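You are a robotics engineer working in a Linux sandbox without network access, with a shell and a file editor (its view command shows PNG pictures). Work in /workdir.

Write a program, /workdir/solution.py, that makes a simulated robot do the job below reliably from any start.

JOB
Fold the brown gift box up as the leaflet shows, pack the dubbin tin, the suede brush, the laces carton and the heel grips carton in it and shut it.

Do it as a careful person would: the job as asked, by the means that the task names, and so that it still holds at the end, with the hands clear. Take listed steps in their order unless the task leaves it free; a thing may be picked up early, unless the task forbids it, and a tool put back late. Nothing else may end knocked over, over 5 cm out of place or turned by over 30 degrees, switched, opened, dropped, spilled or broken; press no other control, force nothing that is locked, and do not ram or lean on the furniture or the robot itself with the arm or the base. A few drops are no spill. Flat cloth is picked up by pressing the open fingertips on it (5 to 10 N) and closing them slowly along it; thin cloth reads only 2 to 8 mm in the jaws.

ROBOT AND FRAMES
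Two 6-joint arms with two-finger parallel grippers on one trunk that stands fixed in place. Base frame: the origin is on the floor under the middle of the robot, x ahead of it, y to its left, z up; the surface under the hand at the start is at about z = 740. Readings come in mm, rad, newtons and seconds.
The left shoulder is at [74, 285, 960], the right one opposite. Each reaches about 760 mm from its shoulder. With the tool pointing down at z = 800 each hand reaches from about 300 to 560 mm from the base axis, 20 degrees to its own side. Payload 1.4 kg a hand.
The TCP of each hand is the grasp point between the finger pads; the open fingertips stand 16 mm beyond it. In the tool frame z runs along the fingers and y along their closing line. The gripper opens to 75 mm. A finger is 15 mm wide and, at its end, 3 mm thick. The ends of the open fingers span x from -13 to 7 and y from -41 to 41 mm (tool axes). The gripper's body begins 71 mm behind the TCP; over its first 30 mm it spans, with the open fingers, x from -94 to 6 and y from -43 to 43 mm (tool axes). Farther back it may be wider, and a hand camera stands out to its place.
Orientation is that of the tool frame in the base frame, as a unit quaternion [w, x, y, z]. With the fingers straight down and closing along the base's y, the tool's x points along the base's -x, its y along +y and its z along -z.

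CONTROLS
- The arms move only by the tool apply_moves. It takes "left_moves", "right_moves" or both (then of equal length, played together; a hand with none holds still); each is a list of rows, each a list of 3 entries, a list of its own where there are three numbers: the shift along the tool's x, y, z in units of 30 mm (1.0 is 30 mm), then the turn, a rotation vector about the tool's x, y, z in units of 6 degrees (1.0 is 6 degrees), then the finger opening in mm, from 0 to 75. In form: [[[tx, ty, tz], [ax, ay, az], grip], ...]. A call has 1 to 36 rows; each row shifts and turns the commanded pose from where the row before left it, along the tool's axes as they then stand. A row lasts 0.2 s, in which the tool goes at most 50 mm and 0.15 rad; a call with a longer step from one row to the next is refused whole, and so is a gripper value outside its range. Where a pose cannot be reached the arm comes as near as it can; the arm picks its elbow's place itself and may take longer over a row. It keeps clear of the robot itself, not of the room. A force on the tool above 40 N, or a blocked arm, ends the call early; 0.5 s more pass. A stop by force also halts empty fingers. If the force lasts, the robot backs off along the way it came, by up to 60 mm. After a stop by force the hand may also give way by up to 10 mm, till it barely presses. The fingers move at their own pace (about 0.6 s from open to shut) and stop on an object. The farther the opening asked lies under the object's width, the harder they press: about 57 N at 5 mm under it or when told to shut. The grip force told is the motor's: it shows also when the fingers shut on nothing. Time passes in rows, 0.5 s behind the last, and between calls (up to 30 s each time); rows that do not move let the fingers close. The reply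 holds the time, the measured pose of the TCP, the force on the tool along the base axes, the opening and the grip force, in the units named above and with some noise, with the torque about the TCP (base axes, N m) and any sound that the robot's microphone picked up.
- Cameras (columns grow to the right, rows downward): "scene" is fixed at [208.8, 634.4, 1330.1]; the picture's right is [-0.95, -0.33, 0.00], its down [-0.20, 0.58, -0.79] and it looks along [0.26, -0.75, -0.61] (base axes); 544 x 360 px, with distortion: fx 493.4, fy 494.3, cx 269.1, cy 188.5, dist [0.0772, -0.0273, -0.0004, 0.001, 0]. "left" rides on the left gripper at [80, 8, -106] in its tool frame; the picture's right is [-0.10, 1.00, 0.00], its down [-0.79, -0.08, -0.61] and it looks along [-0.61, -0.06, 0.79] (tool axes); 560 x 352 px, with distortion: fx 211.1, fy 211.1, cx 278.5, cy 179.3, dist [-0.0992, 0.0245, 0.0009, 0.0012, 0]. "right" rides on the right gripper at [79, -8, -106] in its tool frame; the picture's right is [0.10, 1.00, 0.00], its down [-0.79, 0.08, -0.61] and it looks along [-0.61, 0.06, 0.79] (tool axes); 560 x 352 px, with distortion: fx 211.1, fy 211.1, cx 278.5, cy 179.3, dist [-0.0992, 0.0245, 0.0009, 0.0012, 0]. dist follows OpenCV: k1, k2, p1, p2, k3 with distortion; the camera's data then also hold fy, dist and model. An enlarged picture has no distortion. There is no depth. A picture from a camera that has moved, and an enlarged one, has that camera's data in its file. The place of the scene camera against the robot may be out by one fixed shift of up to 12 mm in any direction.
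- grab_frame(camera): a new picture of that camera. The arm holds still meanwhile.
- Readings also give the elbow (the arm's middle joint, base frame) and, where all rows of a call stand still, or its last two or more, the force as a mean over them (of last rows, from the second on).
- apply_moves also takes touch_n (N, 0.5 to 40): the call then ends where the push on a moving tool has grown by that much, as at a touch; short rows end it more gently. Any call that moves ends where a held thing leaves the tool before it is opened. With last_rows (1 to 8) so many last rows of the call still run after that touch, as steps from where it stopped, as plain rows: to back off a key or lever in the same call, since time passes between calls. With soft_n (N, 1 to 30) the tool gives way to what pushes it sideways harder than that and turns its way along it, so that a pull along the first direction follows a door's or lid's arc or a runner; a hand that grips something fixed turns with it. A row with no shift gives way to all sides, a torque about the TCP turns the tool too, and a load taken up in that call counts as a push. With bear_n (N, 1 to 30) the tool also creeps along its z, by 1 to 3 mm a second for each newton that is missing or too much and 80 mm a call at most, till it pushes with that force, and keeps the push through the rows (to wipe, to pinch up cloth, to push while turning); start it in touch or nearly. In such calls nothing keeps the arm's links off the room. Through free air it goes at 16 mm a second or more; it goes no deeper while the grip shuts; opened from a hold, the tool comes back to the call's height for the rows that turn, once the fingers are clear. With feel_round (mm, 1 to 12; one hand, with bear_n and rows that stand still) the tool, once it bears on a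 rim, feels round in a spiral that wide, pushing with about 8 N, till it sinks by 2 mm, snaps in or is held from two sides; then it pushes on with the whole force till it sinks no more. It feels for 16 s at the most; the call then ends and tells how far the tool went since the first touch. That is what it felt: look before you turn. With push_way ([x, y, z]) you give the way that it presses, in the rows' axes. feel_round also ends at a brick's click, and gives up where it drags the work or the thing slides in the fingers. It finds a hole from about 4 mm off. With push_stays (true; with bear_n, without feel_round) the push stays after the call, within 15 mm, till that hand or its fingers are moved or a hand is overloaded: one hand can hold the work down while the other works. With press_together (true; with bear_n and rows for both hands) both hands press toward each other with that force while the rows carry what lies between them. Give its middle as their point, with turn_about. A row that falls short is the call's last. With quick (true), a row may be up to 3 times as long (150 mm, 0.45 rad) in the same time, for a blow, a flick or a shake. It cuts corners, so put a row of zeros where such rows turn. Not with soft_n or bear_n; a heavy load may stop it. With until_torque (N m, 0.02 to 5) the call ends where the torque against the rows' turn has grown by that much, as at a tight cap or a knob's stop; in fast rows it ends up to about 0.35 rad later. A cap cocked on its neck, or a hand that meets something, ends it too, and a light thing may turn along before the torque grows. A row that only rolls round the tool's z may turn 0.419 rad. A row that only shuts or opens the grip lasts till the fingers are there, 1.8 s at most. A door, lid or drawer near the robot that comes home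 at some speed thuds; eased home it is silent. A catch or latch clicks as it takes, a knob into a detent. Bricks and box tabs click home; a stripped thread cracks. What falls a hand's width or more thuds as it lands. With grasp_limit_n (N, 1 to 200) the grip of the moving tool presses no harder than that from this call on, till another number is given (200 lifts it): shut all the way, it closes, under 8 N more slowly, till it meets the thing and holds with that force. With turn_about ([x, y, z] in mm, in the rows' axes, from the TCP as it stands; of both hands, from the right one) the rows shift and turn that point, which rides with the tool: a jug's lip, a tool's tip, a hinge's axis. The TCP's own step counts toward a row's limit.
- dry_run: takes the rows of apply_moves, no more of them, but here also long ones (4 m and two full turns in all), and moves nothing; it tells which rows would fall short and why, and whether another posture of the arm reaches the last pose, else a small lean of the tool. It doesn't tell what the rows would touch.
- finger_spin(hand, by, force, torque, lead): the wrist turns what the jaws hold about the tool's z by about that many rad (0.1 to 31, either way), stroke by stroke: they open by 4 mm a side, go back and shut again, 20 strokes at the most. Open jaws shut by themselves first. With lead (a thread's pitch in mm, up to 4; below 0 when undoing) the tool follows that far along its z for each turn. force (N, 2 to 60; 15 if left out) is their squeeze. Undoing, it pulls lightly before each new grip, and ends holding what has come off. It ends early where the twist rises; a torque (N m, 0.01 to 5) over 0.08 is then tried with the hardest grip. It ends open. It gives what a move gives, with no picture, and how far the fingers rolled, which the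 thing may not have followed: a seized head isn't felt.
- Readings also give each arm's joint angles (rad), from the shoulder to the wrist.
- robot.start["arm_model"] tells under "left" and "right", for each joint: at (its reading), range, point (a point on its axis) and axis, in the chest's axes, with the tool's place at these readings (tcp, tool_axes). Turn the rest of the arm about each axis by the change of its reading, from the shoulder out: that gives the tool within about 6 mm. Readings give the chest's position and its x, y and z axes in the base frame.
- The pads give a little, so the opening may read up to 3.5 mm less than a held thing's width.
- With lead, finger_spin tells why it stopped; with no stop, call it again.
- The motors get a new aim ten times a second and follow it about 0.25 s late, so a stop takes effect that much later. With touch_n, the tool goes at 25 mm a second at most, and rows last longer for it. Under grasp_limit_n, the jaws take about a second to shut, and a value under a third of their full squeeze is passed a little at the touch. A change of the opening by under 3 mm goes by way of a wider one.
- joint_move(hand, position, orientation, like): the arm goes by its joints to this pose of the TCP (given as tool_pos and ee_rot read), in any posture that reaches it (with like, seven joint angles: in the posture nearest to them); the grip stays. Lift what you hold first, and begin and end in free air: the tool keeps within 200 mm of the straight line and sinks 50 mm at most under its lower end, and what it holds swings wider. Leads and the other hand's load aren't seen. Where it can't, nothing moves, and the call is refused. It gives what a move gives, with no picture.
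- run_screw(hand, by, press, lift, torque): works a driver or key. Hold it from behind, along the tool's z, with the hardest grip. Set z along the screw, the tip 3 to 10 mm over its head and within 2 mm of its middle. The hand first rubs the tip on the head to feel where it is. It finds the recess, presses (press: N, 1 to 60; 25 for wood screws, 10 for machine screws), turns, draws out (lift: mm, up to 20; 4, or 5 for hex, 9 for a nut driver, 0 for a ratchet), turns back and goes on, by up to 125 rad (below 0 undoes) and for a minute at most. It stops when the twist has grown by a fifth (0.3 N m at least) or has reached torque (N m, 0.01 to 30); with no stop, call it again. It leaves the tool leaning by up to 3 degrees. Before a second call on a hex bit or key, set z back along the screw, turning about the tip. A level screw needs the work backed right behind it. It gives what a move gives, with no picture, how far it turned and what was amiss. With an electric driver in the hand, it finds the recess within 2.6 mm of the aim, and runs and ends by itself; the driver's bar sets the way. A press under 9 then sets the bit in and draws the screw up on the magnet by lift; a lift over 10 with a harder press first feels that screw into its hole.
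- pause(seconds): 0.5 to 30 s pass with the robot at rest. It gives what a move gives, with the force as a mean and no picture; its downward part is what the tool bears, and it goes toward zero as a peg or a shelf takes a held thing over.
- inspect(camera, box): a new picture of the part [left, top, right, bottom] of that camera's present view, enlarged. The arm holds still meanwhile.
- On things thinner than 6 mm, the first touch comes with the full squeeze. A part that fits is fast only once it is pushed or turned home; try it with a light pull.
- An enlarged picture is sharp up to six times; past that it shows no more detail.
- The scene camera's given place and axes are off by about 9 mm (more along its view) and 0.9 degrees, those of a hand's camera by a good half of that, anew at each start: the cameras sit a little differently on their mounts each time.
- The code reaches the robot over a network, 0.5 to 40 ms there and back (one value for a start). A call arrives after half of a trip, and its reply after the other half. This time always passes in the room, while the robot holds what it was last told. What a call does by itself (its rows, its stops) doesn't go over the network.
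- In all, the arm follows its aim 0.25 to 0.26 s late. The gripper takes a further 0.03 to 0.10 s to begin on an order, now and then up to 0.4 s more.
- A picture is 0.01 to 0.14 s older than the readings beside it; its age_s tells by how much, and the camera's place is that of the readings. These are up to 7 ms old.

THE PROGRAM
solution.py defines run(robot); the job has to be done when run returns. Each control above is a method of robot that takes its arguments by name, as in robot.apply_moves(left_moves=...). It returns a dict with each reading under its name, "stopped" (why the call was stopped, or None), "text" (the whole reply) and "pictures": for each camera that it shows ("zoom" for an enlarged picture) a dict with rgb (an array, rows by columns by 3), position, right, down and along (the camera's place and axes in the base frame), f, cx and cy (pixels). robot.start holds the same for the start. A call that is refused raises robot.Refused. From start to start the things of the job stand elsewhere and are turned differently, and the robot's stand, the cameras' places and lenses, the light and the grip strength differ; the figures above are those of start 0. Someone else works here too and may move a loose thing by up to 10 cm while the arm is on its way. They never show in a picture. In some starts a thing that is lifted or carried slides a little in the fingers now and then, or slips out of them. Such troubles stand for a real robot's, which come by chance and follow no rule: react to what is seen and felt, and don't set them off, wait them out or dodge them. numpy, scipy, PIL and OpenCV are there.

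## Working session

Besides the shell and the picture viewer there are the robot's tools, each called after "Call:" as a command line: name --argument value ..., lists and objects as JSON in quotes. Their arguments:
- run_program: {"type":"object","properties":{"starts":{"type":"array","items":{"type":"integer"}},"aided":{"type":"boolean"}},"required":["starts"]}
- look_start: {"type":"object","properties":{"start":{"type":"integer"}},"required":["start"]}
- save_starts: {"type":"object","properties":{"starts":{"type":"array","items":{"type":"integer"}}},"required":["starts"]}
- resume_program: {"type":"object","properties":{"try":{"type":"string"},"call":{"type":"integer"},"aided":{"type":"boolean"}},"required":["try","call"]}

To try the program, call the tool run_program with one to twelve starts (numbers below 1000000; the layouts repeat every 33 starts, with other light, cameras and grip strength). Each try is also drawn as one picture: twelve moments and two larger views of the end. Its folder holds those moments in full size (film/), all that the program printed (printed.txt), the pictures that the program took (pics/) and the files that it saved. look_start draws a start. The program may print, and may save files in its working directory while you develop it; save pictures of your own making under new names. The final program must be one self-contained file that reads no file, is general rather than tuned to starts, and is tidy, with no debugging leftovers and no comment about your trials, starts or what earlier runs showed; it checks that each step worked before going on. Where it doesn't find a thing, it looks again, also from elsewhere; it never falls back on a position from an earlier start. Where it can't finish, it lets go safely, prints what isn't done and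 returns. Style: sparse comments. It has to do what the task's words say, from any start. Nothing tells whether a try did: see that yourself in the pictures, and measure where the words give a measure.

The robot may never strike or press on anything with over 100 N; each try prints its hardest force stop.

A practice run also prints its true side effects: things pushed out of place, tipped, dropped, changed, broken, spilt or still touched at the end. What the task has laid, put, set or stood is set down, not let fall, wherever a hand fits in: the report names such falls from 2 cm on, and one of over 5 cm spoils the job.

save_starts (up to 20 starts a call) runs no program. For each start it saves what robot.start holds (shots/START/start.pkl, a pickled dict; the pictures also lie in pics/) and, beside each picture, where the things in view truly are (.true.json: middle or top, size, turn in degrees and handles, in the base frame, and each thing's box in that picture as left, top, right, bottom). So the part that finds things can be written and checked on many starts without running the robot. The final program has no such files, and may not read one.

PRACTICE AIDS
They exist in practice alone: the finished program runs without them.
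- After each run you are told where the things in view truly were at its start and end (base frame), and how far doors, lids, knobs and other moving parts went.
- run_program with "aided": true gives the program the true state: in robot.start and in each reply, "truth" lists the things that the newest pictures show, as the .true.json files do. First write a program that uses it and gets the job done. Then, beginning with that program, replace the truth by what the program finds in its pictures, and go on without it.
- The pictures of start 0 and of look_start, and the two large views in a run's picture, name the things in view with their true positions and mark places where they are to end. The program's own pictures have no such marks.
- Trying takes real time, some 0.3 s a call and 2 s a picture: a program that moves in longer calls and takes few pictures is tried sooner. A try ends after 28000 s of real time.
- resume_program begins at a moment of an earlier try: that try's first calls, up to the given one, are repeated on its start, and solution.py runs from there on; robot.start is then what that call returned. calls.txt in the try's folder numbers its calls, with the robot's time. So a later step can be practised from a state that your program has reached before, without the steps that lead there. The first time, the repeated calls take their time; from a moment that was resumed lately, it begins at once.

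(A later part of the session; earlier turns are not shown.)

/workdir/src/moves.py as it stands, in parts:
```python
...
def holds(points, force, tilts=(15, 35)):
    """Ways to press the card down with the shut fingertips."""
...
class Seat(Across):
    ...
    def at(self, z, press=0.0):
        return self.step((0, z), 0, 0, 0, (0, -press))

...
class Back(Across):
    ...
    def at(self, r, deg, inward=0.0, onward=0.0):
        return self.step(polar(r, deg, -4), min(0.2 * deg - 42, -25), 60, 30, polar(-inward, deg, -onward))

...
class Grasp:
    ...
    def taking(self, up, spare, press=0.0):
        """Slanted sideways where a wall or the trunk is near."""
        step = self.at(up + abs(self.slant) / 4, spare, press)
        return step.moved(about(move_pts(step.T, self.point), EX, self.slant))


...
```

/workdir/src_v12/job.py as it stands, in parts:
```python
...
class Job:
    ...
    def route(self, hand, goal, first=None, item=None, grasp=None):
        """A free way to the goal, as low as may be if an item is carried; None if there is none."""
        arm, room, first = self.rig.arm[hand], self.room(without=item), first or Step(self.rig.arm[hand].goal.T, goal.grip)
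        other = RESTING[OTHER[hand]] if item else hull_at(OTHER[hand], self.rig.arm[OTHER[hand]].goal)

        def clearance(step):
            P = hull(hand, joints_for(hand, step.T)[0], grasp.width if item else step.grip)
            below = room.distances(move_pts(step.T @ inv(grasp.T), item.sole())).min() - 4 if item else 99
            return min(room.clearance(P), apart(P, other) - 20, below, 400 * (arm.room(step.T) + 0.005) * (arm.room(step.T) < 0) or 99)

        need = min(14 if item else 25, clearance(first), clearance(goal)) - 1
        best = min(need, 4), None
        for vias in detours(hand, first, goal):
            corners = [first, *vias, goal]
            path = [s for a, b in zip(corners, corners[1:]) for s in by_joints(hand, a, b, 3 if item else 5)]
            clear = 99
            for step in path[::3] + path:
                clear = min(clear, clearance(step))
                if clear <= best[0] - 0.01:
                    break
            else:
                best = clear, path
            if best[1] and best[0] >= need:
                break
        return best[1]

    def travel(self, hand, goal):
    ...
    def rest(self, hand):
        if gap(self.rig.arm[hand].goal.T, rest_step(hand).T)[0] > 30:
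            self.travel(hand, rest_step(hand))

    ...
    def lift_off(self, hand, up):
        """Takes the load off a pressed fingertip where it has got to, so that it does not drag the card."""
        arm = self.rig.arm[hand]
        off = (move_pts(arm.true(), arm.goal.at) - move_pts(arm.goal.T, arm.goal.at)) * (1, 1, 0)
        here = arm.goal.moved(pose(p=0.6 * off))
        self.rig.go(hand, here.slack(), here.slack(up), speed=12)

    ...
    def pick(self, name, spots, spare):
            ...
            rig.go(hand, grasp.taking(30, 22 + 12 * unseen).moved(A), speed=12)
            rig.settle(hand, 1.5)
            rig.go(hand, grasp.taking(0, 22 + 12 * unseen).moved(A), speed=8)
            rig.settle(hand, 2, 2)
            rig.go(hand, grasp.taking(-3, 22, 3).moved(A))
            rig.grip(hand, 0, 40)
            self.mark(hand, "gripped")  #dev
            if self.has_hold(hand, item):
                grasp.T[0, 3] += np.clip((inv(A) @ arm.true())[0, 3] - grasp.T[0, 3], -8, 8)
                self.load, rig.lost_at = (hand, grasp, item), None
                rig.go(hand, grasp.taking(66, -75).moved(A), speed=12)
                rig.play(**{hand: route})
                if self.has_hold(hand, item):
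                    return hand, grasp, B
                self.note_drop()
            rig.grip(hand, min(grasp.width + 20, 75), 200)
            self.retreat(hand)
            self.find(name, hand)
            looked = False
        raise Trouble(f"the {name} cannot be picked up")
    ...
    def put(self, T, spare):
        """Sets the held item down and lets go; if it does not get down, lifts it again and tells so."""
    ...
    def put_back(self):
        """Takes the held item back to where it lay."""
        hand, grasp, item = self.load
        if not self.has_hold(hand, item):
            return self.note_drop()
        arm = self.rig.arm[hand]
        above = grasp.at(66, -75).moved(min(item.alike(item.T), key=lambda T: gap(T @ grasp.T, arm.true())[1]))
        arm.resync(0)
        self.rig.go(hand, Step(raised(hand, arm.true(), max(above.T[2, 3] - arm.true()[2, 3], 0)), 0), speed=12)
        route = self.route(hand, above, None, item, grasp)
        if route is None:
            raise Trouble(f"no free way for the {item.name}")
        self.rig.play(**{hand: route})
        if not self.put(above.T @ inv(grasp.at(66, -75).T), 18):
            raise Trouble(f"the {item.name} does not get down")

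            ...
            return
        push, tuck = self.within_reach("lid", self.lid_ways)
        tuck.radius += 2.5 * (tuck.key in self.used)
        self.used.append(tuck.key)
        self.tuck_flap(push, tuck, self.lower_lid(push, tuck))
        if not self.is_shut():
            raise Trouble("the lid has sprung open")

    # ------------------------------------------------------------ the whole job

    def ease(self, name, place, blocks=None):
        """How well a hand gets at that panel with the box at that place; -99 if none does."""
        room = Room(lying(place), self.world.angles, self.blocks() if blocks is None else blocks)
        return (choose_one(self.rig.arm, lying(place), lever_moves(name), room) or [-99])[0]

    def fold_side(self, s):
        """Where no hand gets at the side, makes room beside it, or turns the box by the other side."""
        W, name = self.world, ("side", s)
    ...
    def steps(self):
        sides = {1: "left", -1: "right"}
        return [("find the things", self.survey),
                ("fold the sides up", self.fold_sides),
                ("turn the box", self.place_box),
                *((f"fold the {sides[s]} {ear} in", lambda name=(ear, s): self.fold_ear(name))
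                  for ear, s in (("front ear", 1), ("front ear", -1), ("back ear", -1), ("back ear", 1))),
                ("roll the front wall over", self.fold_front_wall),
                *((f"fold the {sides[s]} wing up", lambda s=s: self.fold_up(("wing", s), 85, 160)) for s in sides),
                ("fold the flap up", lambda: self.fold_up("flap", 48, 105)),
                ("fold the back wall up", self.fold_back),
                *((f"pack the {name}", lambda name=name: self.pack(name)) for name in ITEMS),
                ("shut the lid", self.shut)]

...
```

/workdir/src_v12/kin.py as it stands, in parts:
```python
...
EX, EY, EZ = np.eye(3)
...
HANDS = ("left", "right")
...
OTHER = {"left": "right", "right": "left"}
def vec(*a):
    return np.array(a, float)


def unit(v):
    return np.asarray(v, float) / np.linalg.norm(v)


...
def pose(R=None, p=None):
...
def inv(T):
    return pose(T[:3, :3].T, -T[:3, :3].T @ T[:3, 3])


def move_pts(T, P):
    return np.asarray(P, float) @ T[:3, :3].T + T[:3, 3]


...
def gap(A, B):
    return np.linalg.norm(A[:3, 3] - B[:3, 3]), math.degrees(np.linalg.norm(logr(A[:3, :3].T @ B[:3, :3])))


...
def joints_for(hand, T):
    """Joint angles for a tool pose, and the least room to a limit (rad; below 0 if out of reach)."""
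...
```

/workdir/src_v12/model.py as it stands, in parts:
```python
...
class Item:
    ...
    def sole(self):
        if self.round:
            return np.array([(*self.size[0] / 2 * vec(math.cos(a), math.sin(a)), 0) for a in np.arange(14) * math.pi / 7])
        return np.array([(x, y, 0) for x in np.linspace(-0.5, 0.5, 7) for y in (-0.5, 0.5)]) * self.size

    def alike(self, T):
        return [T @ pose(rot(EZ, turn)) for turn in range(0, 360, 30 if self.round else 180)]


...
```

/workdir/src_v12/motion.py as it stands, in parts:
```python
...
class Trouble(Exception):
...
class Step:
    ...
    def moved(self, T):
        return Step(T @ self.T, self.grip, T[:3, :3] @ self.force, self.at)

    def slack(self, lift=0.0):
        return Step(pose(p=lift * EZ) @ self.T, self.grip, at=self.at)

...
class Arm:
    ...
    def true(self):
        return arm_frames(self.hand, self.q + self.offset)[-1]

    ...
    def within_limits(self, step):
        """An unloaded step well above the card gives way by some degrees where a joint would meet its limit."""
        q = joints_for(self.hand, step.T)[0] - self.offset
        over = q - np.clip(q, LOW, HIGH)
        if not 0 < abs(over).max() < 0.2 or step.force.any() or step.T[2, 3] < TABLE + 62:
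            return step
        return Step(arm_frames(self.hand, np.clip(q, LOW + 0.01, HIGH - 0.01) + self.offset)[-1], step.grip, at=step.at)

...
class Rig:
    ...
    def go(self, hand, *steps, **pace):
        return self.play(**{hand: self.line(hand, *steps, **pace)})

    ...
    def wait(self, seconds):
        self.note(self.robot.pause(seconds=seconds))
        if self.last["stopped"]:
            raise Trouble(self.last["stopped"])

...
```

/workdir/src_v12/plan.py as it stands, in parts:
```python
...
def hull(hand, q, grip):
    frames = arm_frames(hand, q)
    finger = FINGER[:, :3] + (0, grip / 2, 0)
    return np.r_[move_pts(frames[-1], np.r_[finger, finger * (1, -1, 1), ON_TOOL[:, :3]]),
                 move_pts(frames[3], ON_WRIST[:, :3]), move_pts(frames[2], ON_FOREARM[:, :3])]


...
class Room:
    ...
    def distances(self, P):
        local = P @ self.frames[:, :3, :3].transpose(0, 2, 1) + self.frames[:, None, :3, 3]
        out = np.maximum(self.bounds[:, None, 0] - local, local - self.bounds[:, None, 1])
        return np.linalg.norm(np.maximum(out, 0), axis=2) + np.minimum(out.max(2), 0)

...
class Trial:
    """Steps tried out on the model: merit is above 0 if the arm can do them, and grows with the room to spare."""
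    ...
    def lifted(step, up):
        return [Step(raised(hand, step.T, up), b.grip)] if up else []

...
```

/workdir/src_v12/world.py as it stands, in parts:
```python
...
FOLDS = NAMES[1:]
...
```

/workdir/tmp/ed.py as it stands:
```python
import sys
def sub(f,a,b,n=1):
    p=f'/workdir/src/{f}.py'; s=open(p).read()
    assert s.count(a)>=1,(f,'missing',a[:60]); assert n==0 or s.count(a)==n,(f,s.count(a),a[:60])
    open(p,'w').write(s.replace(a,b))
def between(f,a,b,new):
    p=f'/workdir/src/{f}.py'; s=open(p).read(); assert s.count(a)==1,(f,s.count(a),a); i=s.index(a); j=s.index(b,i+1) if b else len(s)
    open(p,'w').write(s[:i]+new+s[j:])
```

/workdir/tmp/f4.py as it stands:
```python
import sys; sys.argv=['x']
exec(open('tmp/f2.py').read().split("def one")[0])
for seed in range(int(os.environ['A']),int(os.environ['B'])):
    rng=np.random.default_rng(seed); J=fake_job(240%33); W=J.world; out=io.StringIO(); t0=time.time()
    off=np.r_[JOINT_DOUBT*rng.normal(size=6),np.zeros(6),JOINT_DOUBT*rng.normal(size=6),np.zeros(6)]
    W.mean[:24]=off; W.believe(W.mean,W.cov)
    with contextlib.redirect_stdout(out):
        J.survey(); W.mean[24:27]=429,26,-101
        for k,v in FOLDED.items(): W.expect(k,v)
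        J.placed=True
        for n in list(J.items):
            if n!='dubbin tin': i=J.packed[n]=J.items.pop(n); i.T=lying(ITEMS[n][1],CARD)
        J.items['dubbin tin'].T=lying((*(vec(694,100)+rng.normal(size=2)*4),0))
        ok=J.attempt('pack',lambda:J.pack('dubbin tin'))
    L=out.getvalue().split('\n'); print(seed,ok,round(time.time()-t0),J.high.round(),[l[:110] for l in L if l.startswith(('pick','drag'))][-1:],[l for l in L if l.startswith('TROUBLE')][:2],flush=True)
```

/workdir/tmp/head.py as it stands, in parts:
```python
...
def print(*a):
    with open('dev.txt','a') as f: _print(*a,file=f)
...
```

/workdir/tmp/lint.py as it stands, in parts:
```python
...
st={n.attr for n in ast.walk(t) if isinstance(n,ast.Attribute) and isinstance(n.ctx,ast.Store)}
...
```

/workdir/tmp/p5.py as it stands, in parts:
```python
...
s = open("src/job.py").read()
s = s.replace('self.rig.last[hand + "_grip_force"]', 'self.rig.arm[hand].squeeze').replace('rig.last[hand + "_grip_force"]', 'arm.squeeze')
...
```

```bash
cd /workdir; cat > tmp/p96.py <<'E'
from ed import *
sub("job","""                grasp.T[0, 3] += np.clip((inv(A) @ arm.true())[0, 3] - grasp.T[0, 3], -8, 8)
                self.load, rig.lost_at = (hand, grasp, item), None
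                rig.go(hand, grasp.taking(66, -75).moved(A), speed=12)
""","""                planned = grasp.taking(66, -75).moved(A)
                grasp.T[0, 3] += np.clip((inv(A) @ arm.true())[0, 3] - grasp.T[0, 3], -8, 8)
                self.load, rig.lost_at, lifted = (hand, grasp, item), None, grasp.taking(66, -75).moved(A)
                rig.go(hand, lifted if arm.room(lifted.T) > 0.01 else planned, speed=12)
""")
sub("job","""        above = grasp.at(66, -75).moved(min(item.alike(item.T), key=lambda T: gap(T @ grasp.T, arm.true())[1]))
""","""        lay = min(item.alike(item.T), key=lambda T: gap(T @ grasp.T, arm.true())[1])
        inward = unit((vec(420, -80, 0) - lay[:3, 3]) * (1, 1, 0))
        place = max((pose(p=back * inward) @ lay for back in (0, 8, 16, 25, 40)),
                    key=lambda T: min(0.02, *(arm.room(grasp.at(up, 0).moved(T).T) for up in (0, 35, 66))))
        above = grasp.at(66, -75).moved(place)
""")
sub("job","self.put(above.T @ inv(grasp.at(66, -75).T), 18)","self.put(place, 18)")
sub("job","""            else:
                best = clear, path
""","""            else:
                if all(arm.room(arm.within_limits(step).T) >= -0.005 for step in path):
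                    best = clear, path
""")
sub("job","""    # ------------------------------------------------------------ the whole job
""","""    def press_home(self):
        \"\"\"The fingertip that tucked the flap in may have drawn the lid up a little as it came out.\"\"\"
        rig, room, top = self.rig, self.room(), self.world.box @ pose(p=42 * EZ)
        ways = product(HANDS, [step.moved(top) for step in holds([(-15, 0)], (0, 0, -11), (15,))])
        hand, step = max(ways, key=lambda way: Trial(rig.arm[way[0]], [way[1].slack(45), way[1]], room, FOLDS).merit)
        self.rest(OTHER[hand])
        self.travel(hand, step.slack(45))
        rig.go(hand, step.slack(2), step, speed=6)
        rig.wait(10)
        proud = rig.arm[hand].true()[2, 3] - step.T[2, 3]
        self.lift_off(hand, 50)
        if proud > 10:
            raise Trouble("the lid does not go down")

    # ------------------------------------------------------------ the whole job
""")
sub("job","""                ("shut the lid", self.shut)]""","""                ("shut the lid", self.shut),
                ("press the lid home", self.press_home)]""")
E
./py tmp/p96.py; sed -n '/def put_back/,/def lies_inside/p' src/job.py
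cat > tmp/f5.py <<'E'
import sys; sys.argv=['x']
src=open('tmp/f4.py').read()
src=src.replace("for seed in range","_go=Rig.go\ndef go(s,h,*st,**k):\n    _go(s,h,*st,**k)\n    if st[-1].force[2]==-3 and s.hold: a=s.arm[h]; a.q=joints_for(h,st[-1].T)[0]-a.offset; s.J.bump=1\nRig.go=go\n_hh=Job.has_hold\ndef hh(J,h,i):\n    if getattr(J,'bump',0):\n        J.bump=0; a=J.rig.arm[h]; a.q=joints_for(h,pose(p=(8,-3,0))@a.true())[0]-a.offset\n    return True\nJob.has_hold=hh\n_put=Job.put\ndef put(J,T,sp):\n    if J.rig.fail: J.rig.fail=0; raise Trouble('test')\n    return _put(J,T,sp)\nJob.put=put\nfor seed in range")
src=src.replace("    off=np","    J.rig.J=J; J.rig.fail=1\n    off=np").replace("(*(vec(694,100)","(*(vec(699,100)")
exec(src)
E
(A=0 B=12 timeout 60 ./py tmp/f5.py > tmp/f4a.out 2>&1 &); timeout 100 ./py tmp/f2.py 9 10 11 12 13 14; cut -c1-260 tmp/f4a.out; sh final.sh; ./py tmp/lint.py
```

```text
    def put_back(self):
        """Takes the held item back to where it lay."""
        hand, grasp, item = self.load
        if not self.has_hold(hand, item):
            return self.note_drop()
        arm = self.rig.arm[hand]
        lay = min(item.alike(item.T), key=lambda T: gap(T @ grasp.T, arm.true())[1])
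        inward = unit((vec(420, -80, 0) - lay[:3, 3]) * (1, 1, 0))
        place = max((pose(p=back * inward) @ lay for back in (0, 8, 16, 25, 40)),
                    key=lambda T: min(0.02, *(arm.room(grasp.at(up, 0).moved(T).T) for up in (0, 35, 66))))
        above = grasp.at(66, -75).moved(place)
        arm.resync(0)
        self.rig.go(hand, Step(raised(hand, arm.true(), max(above.T[2, 3] - arm.true()[2, 3], 0)), 0), speed=12)
        route = self.route(hand, above, None, item, grasp)
        if route is None:
            raise Trouble(f"no free way for the {item.name}")
        self.rig.play(**{hand: route})
        if not self.put(place, 18):
            raise Trouble(f"the {item.name} does not get down")

    def lies_inside(self, item):
9(9) ok t=12 []
10(10) ok t=14 []
11(11) ok t=17 []
12(12) ok t=19 []
14(14) ok t=19 []
13(13) ok t=23 []
2562 solution.py
undefined set()
unused defs ['run']
unused attrs set()
unused consts set()
self attrs never set set()
long lines 0 150
```

```bash
cd /workdir; cut -c1-260 tmp/f4a.out; pgrep -fa "f5.py|f2.py" | head -3; (A=0 B=2 timeout 45 ./py tmp/f5.py 2>&1 | cut -c1-300)
```

```text
(no output)
```

```bash
cd /workdir; sed -i '1a import faulthandler; faulthandler.dump_traceback_later(10, exit=True)' tmp/f5.py; sed -i 's/^exec(src)/src=src.replace("with contextlib.redirect_stdout(out):","if 1:")\nexec(src)/' tmp/f5.py; (A=0 B=1 timeout 20 ./py -u tmp/f5.py 2>&1 | cut -c1-200 | tail -30)
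```

```text
edge [] 270.0
pick dubbin tin left 45 0 [689.7  99.1] -30 [381.   51.6] -101
pick dubbin tin left 45 0 [689.7  99.1] -30 [381.   51.6] -101
   carry 24 88
TROUBLE 0 Trouble('test') ['<lambda>31', 'pack759', 'stow752']
Could not pack: test.
Timeout (0:00:10)!
Thread 0x00007ff63e6c3780 (most recent call first):
  File "kin", line 30 in rotv
  File "kin", line 113 in joints_for
  File "motion", line 80 in room
  File "job", line 59 in clearance
  File "job", line 68 in route
  File "job", line 731 in put_back
  File "job", line 932 in recover
  File "job", line 949 in attempt
  File "<string>", line 31 in <module>
  File "/workdir/tmp/f5.py", line 7 in <module>
```

```bash
cd /workdir; cat > tmp/f6.py <<'E'
import sys
pre='''
import lib,itertools
_det=lib.detours
lib.detours=lambda *a: itertools.islice(_det(*a),25)
_route=Job.route
def route(J,hand,goal,first=None,item=None,grasp=None):
    r=_route(J,hand,goal,first,item,grasp)
    if item and first is None:
        a=J.rig.arm[hand]; room=J.room(without=item)
        def cl(s): return round(room.clearance(hull(hand,joints_for(hand,s.T)[0],grasp.width)),1), round(room.distances(move_pts(s.T@inv(grasp.T),item.sole())).min()-4,1), round(a.room(s.T),3)
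        print('ROUTE',r and len(r),'first',cl(a.goal),'goal',cl(goal),goal.T[:3,3].round(), r and min(cl(s)[:2] for s in r))
    return r
Job.route=route
'''
s=open('tmp/f5.py').read().replace("dump_traceback_later(10","dump_traceback_later(25").replace('src=src.replace("with contextlib','src=src.replace("_go=Rig.go",pre+"_go=Rig.go").replace("with contextlib')
exec(s)
E
(A=0 B=6 timeout 28 ./py -u tmp/f6.py 2>&1 | grep -v "^pick\|^edge\|carry\|Could" | cut -c1-200 | head -30)
```

```text
TROUBLE 0 Trouble('test') ['<lambda>44', 'pack759', 'stow752']
ROUTE None first (np.float64(36.9), np.float64(21.2), np.float64(0.802)) goal (np.float64(27.9), np.float64(55.2), np.float64(-1.672)) [656.  76. 825.] None
TROUBLE 0 Trouble('no free way for the dubbin tin') ['recover932', 'put_back733']
ROUTE None first (np.float64(36.9), np.float64(21.2), np.float64(0.802)) goal (np.float64(27.9), np.float64(55.2), np.float64(-1.672)) [656.  76. 825.] None
TROUBLE 0 Trouble('no free way for the dubbin tin') ['recover932', 'put_back733']
ROUTE None first (np.float64(36.9), np.float64(21.2), np.float64(0.802)) goal (np.float64(27.9), np.float64(55.2), np.float64(-1.672)) [656.  76. 825.] None
TROUBLE 0 Trouble('no free way for the dubbin tin') ['recover932', 'put_back733']
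ROUTE None first (np.float64(36.9), np.float64(21.2), np.float64(0.802)) goal (np.float64(27.9), np.float64(55.2), np.float64(-1.672)) [656.  76. 825.] None
TROUBLE 0 Trouble('no free way for the dubbin tin') ['recover932', 'put_back733']
ROUTE None first (np.float64(36.9), np.float64(21.2), np.float64(0.802)) goal (np.float64(27.9), np.float64(55.2), np.float64(-1.672)) [656.  76. 825.] None
TROUBLE 0 Trouble('no free way for the dubbin tin') ['recover932', 'put_back733']
ROUTE None first (np.float64(36.9), np.float64(21.2), np.float64(0.802)) goal (np.float64(27.9), np.float64(55.2), np.float64(-1.672)) [656.  76. 825.] None
TROUBLE 0 Trouble('no free way for the dubbin tin') ['recover932', 'put_back733']
ROUTE None first (np.float64(36.9), np.float64(21.2), np.float64(0.802)) goal (np.float64(27.9), np.float64(55.2), np.float64(-1.672)) [656.  76. 825.] None
TROUBLE 0 Trouble('no free way for the dubbin tin') ['recover932', 'put_back733']
ROUTE None first (np.float64(36.9), np.float64(21.2), np.float64(0.802)) goal (np.float64(27.9), np.float64(55.2), np.float64(-1.672)) [656.  76. 825.] None
TROUBLE 0 Trouble('no free way for the dubbin tin') ['recover932', 'put_back733']
ROUTE None first (np.float64(36.9), np.float64(21.2), np.float64(0.802)) goal (np.float64(27.9), np.float64(55.2), np.float64(-1.672)) [656.  76. 825.] None
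TROUBLE 0 Trouble('no free way for the dubbin tin') ['recover932', 'put_back733']
ROUTE None first (np.float64(36.9), np.float64(21.2), np.float64(0.802)) goal (np.float64(27.9), np.float64(55.2), np.float64(-1.672)) [656.  76. 825.] None
TROUBLE 0 Trouble('no free way for the dubbin tin') ['recover932', 'put_back733']
ROUTE None first (np.float64(36.9), np.float64(21.2), np.float64(0.802)) goal (np.float64(27.9), np.float64(55.2), np.float64(-1.672)) [656.  76. 825.] None
TROUBLE 0 Trouble('no free way for the dubbin tin') ['recover932', 'put_back733']
0 False 9 [736. 318.] [] []
TROUBLE 0 Trouble('test') ['<lambda>44', 'pack759', 'stow752']
ROUTE None first (np.float64(36.9), np.float64(21.2), np.float64(0.739)) goal (np.float64(28.2), np.float64(49.7), np.float64(-1.83)) [663.  77. 825.] None
TROUBLE 0 Trouble('no free way for the dubbin tin') ['recover932', 'put_back733']
ROUTE None first (np.float64(36.9), np.float64(21.2), np.float64(0.739)) goal (np.float64(28.2), np.float64(49.7), np.float64(-1.83)) [663.  77. 825.] None
TROUBLE 0 Trouble('no free way for the dubbin tin') ['recover932', 'put_back733']
ROUTE None first (np.float64(36.9), np.float64(21.2), np.float64(0.739)) goal (np.float64(28.2), np.float64(49.7), np.float64(-1.83)) [663.  77. 825.] None
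```

```bash
cd /workdir; cat > tmp/p97.py <<'E'
from ed import *
between("job","""        lay = min(item.alike(item.T)""","""        above = grasp.at(66, -75).moved(place)""","""        turns = sorted(item.alike(item.T), key=lambda T: gap(T @ grasp.T, arm.true())[1])
        inward = unit((vec(420, -80, 0) - item.T[:3, 3]) * (1, 1, 0))
        place = max((pose(p=back * inward) @ T for back in (0, 8, 16, 25, 40) for T in turns),
                    key=lambda T: min(0.02, *(arm.room(grasp.at(up, 0).moved(T).T) for up in (0, 35, 66))))
""")
E
./py tmp/p97.py; sed -n '/def put_back/,/arm.resync/p' src/job.py; (A=0 B=8 timeout 28 ./py -u tmp/f6.py 2>&1 | grep -v "^pick\|^edge\|carry\|Could" | sed 's/np.float64//g' | cut -c1-160 | head -26); sh final.sh; ./py tmp/lint.py
```

```text
    def put_back(self):
        """Takes the held item back to where it lay."""
        hand, grasp, item = self.load
        if not self.has_hold(hand, item):
            return self.note_drop()
        arm = self.rig.arm[hand]
        turns = sorted(item.alike(item.T), key=lambda T: gap(T @ grasp.T, arm.true())[1])
        inward = unit((vec(420, -80, 0) - item.T[:3, 3]) * (1, 1, 0))
        place = max((pose(p=back * inward) @ T for back in (0, 8, 16, 25, 40) for T in turns),
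                    key=lambda T: min(0.02, *(arm.room(grasp.at(up, 0).moved(T).T) for up in (0, 35, 66))))
        above = grasp.at(66, -75).moved(place)
        arm.resync(0)
TROUBLE 0 Trouble('test') ['<lambda>44', 'pack759', 'stow752']
ROUTE 27 first ((36.9), (21.2), (0.802)) goal ((38.9), (28.3), (0.091)) [691.  99. 825.] ((26.3), (17.0))
0 True 1 [736. 318.] [] []
TROUBLE 0 Trouble('test') ['<lambda>44', 'pack759', 'stow752']
ROUTE 27 first ((36.9), (21.2), (0.739)) goal ((39.2), (28.5), (0.074)) [690.  95. 825.] ((26.5), (17.3))
1 True 1 [736. 318.] [] []
TROUBLE 0 Trouble('test') ['<lambda>44', 'pack759', 'stow752']
ROUTE 28 first ((36.9), (21.2), (0.7)) goal ((38.2), (27.6), (0.024)) [692.  92. 825.] ((27.0), (17.8))
2 True 1 [736. 318.] [] []
TROUBLE 0 Trouble('test') ['<lambda>44', 'pack759', 'stow752']
ROUTE 28 first ((36.9), (21.2), (0.799)) goal ((38.1), (27.5), (0.022)) [692.  93. 825.] ((27.1), (17.9))
3 True 1 [736. 318.] [] []
TROUBLE 0 Trouble('test') ['<lambda>44', 'pack759', 'stow752']
ROUTE 26 first ((36.9), (21.2), (0.823)) goal ((40.8), (30.1), (0.118)) [688.  93. 825.] ((25.9), (16.6))
4 True 1 [736. 318.] [] []
TROUBLE 0 Trouble('test') ['<lambda>44', 'pack759', 'stow752']
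ROUTE 26 first ((36.9), (21.2), (0.729)) goal ((39.7), (29.0), (0.133)) [689. 101. 825.] ((25.1), (16.8))
5 True 1 [736. 318.] [] []
TROUBLE 0 Trouble('test') ['<lambda>44', 'pack759', 'stow752']
ROUTE 27 first ((36.9), (21.2), (0.735)) goal ((39.4), (28.8), (0.096)) [690.  97. 825.] ((26.2), (17.1))
6 True 1 [736. 318.] [] []
TROUBLE 0 Trouble('test') ['<lambda>44', 'pack759', 'stow752']
ROUTE 26 first ((36.9), (21.3), (0.799)) goal ((41.6), (30.7), (0.112)) [686.  87. 825.] ((26.0), (16.7))
7 True 1 [736. 318.] [] []
2562 solution.py
undefined set()
unused defs ['run']
unused attrs set()
unused consts set()
self attrs never set set()
long lines 0 150
```

```bash
cd /workdir; cp solution.py final_v13.py; rm -rf src_v13; cp -r src src_v13; grep -c "#dev\|truth" solution.py
```

```text
0
```

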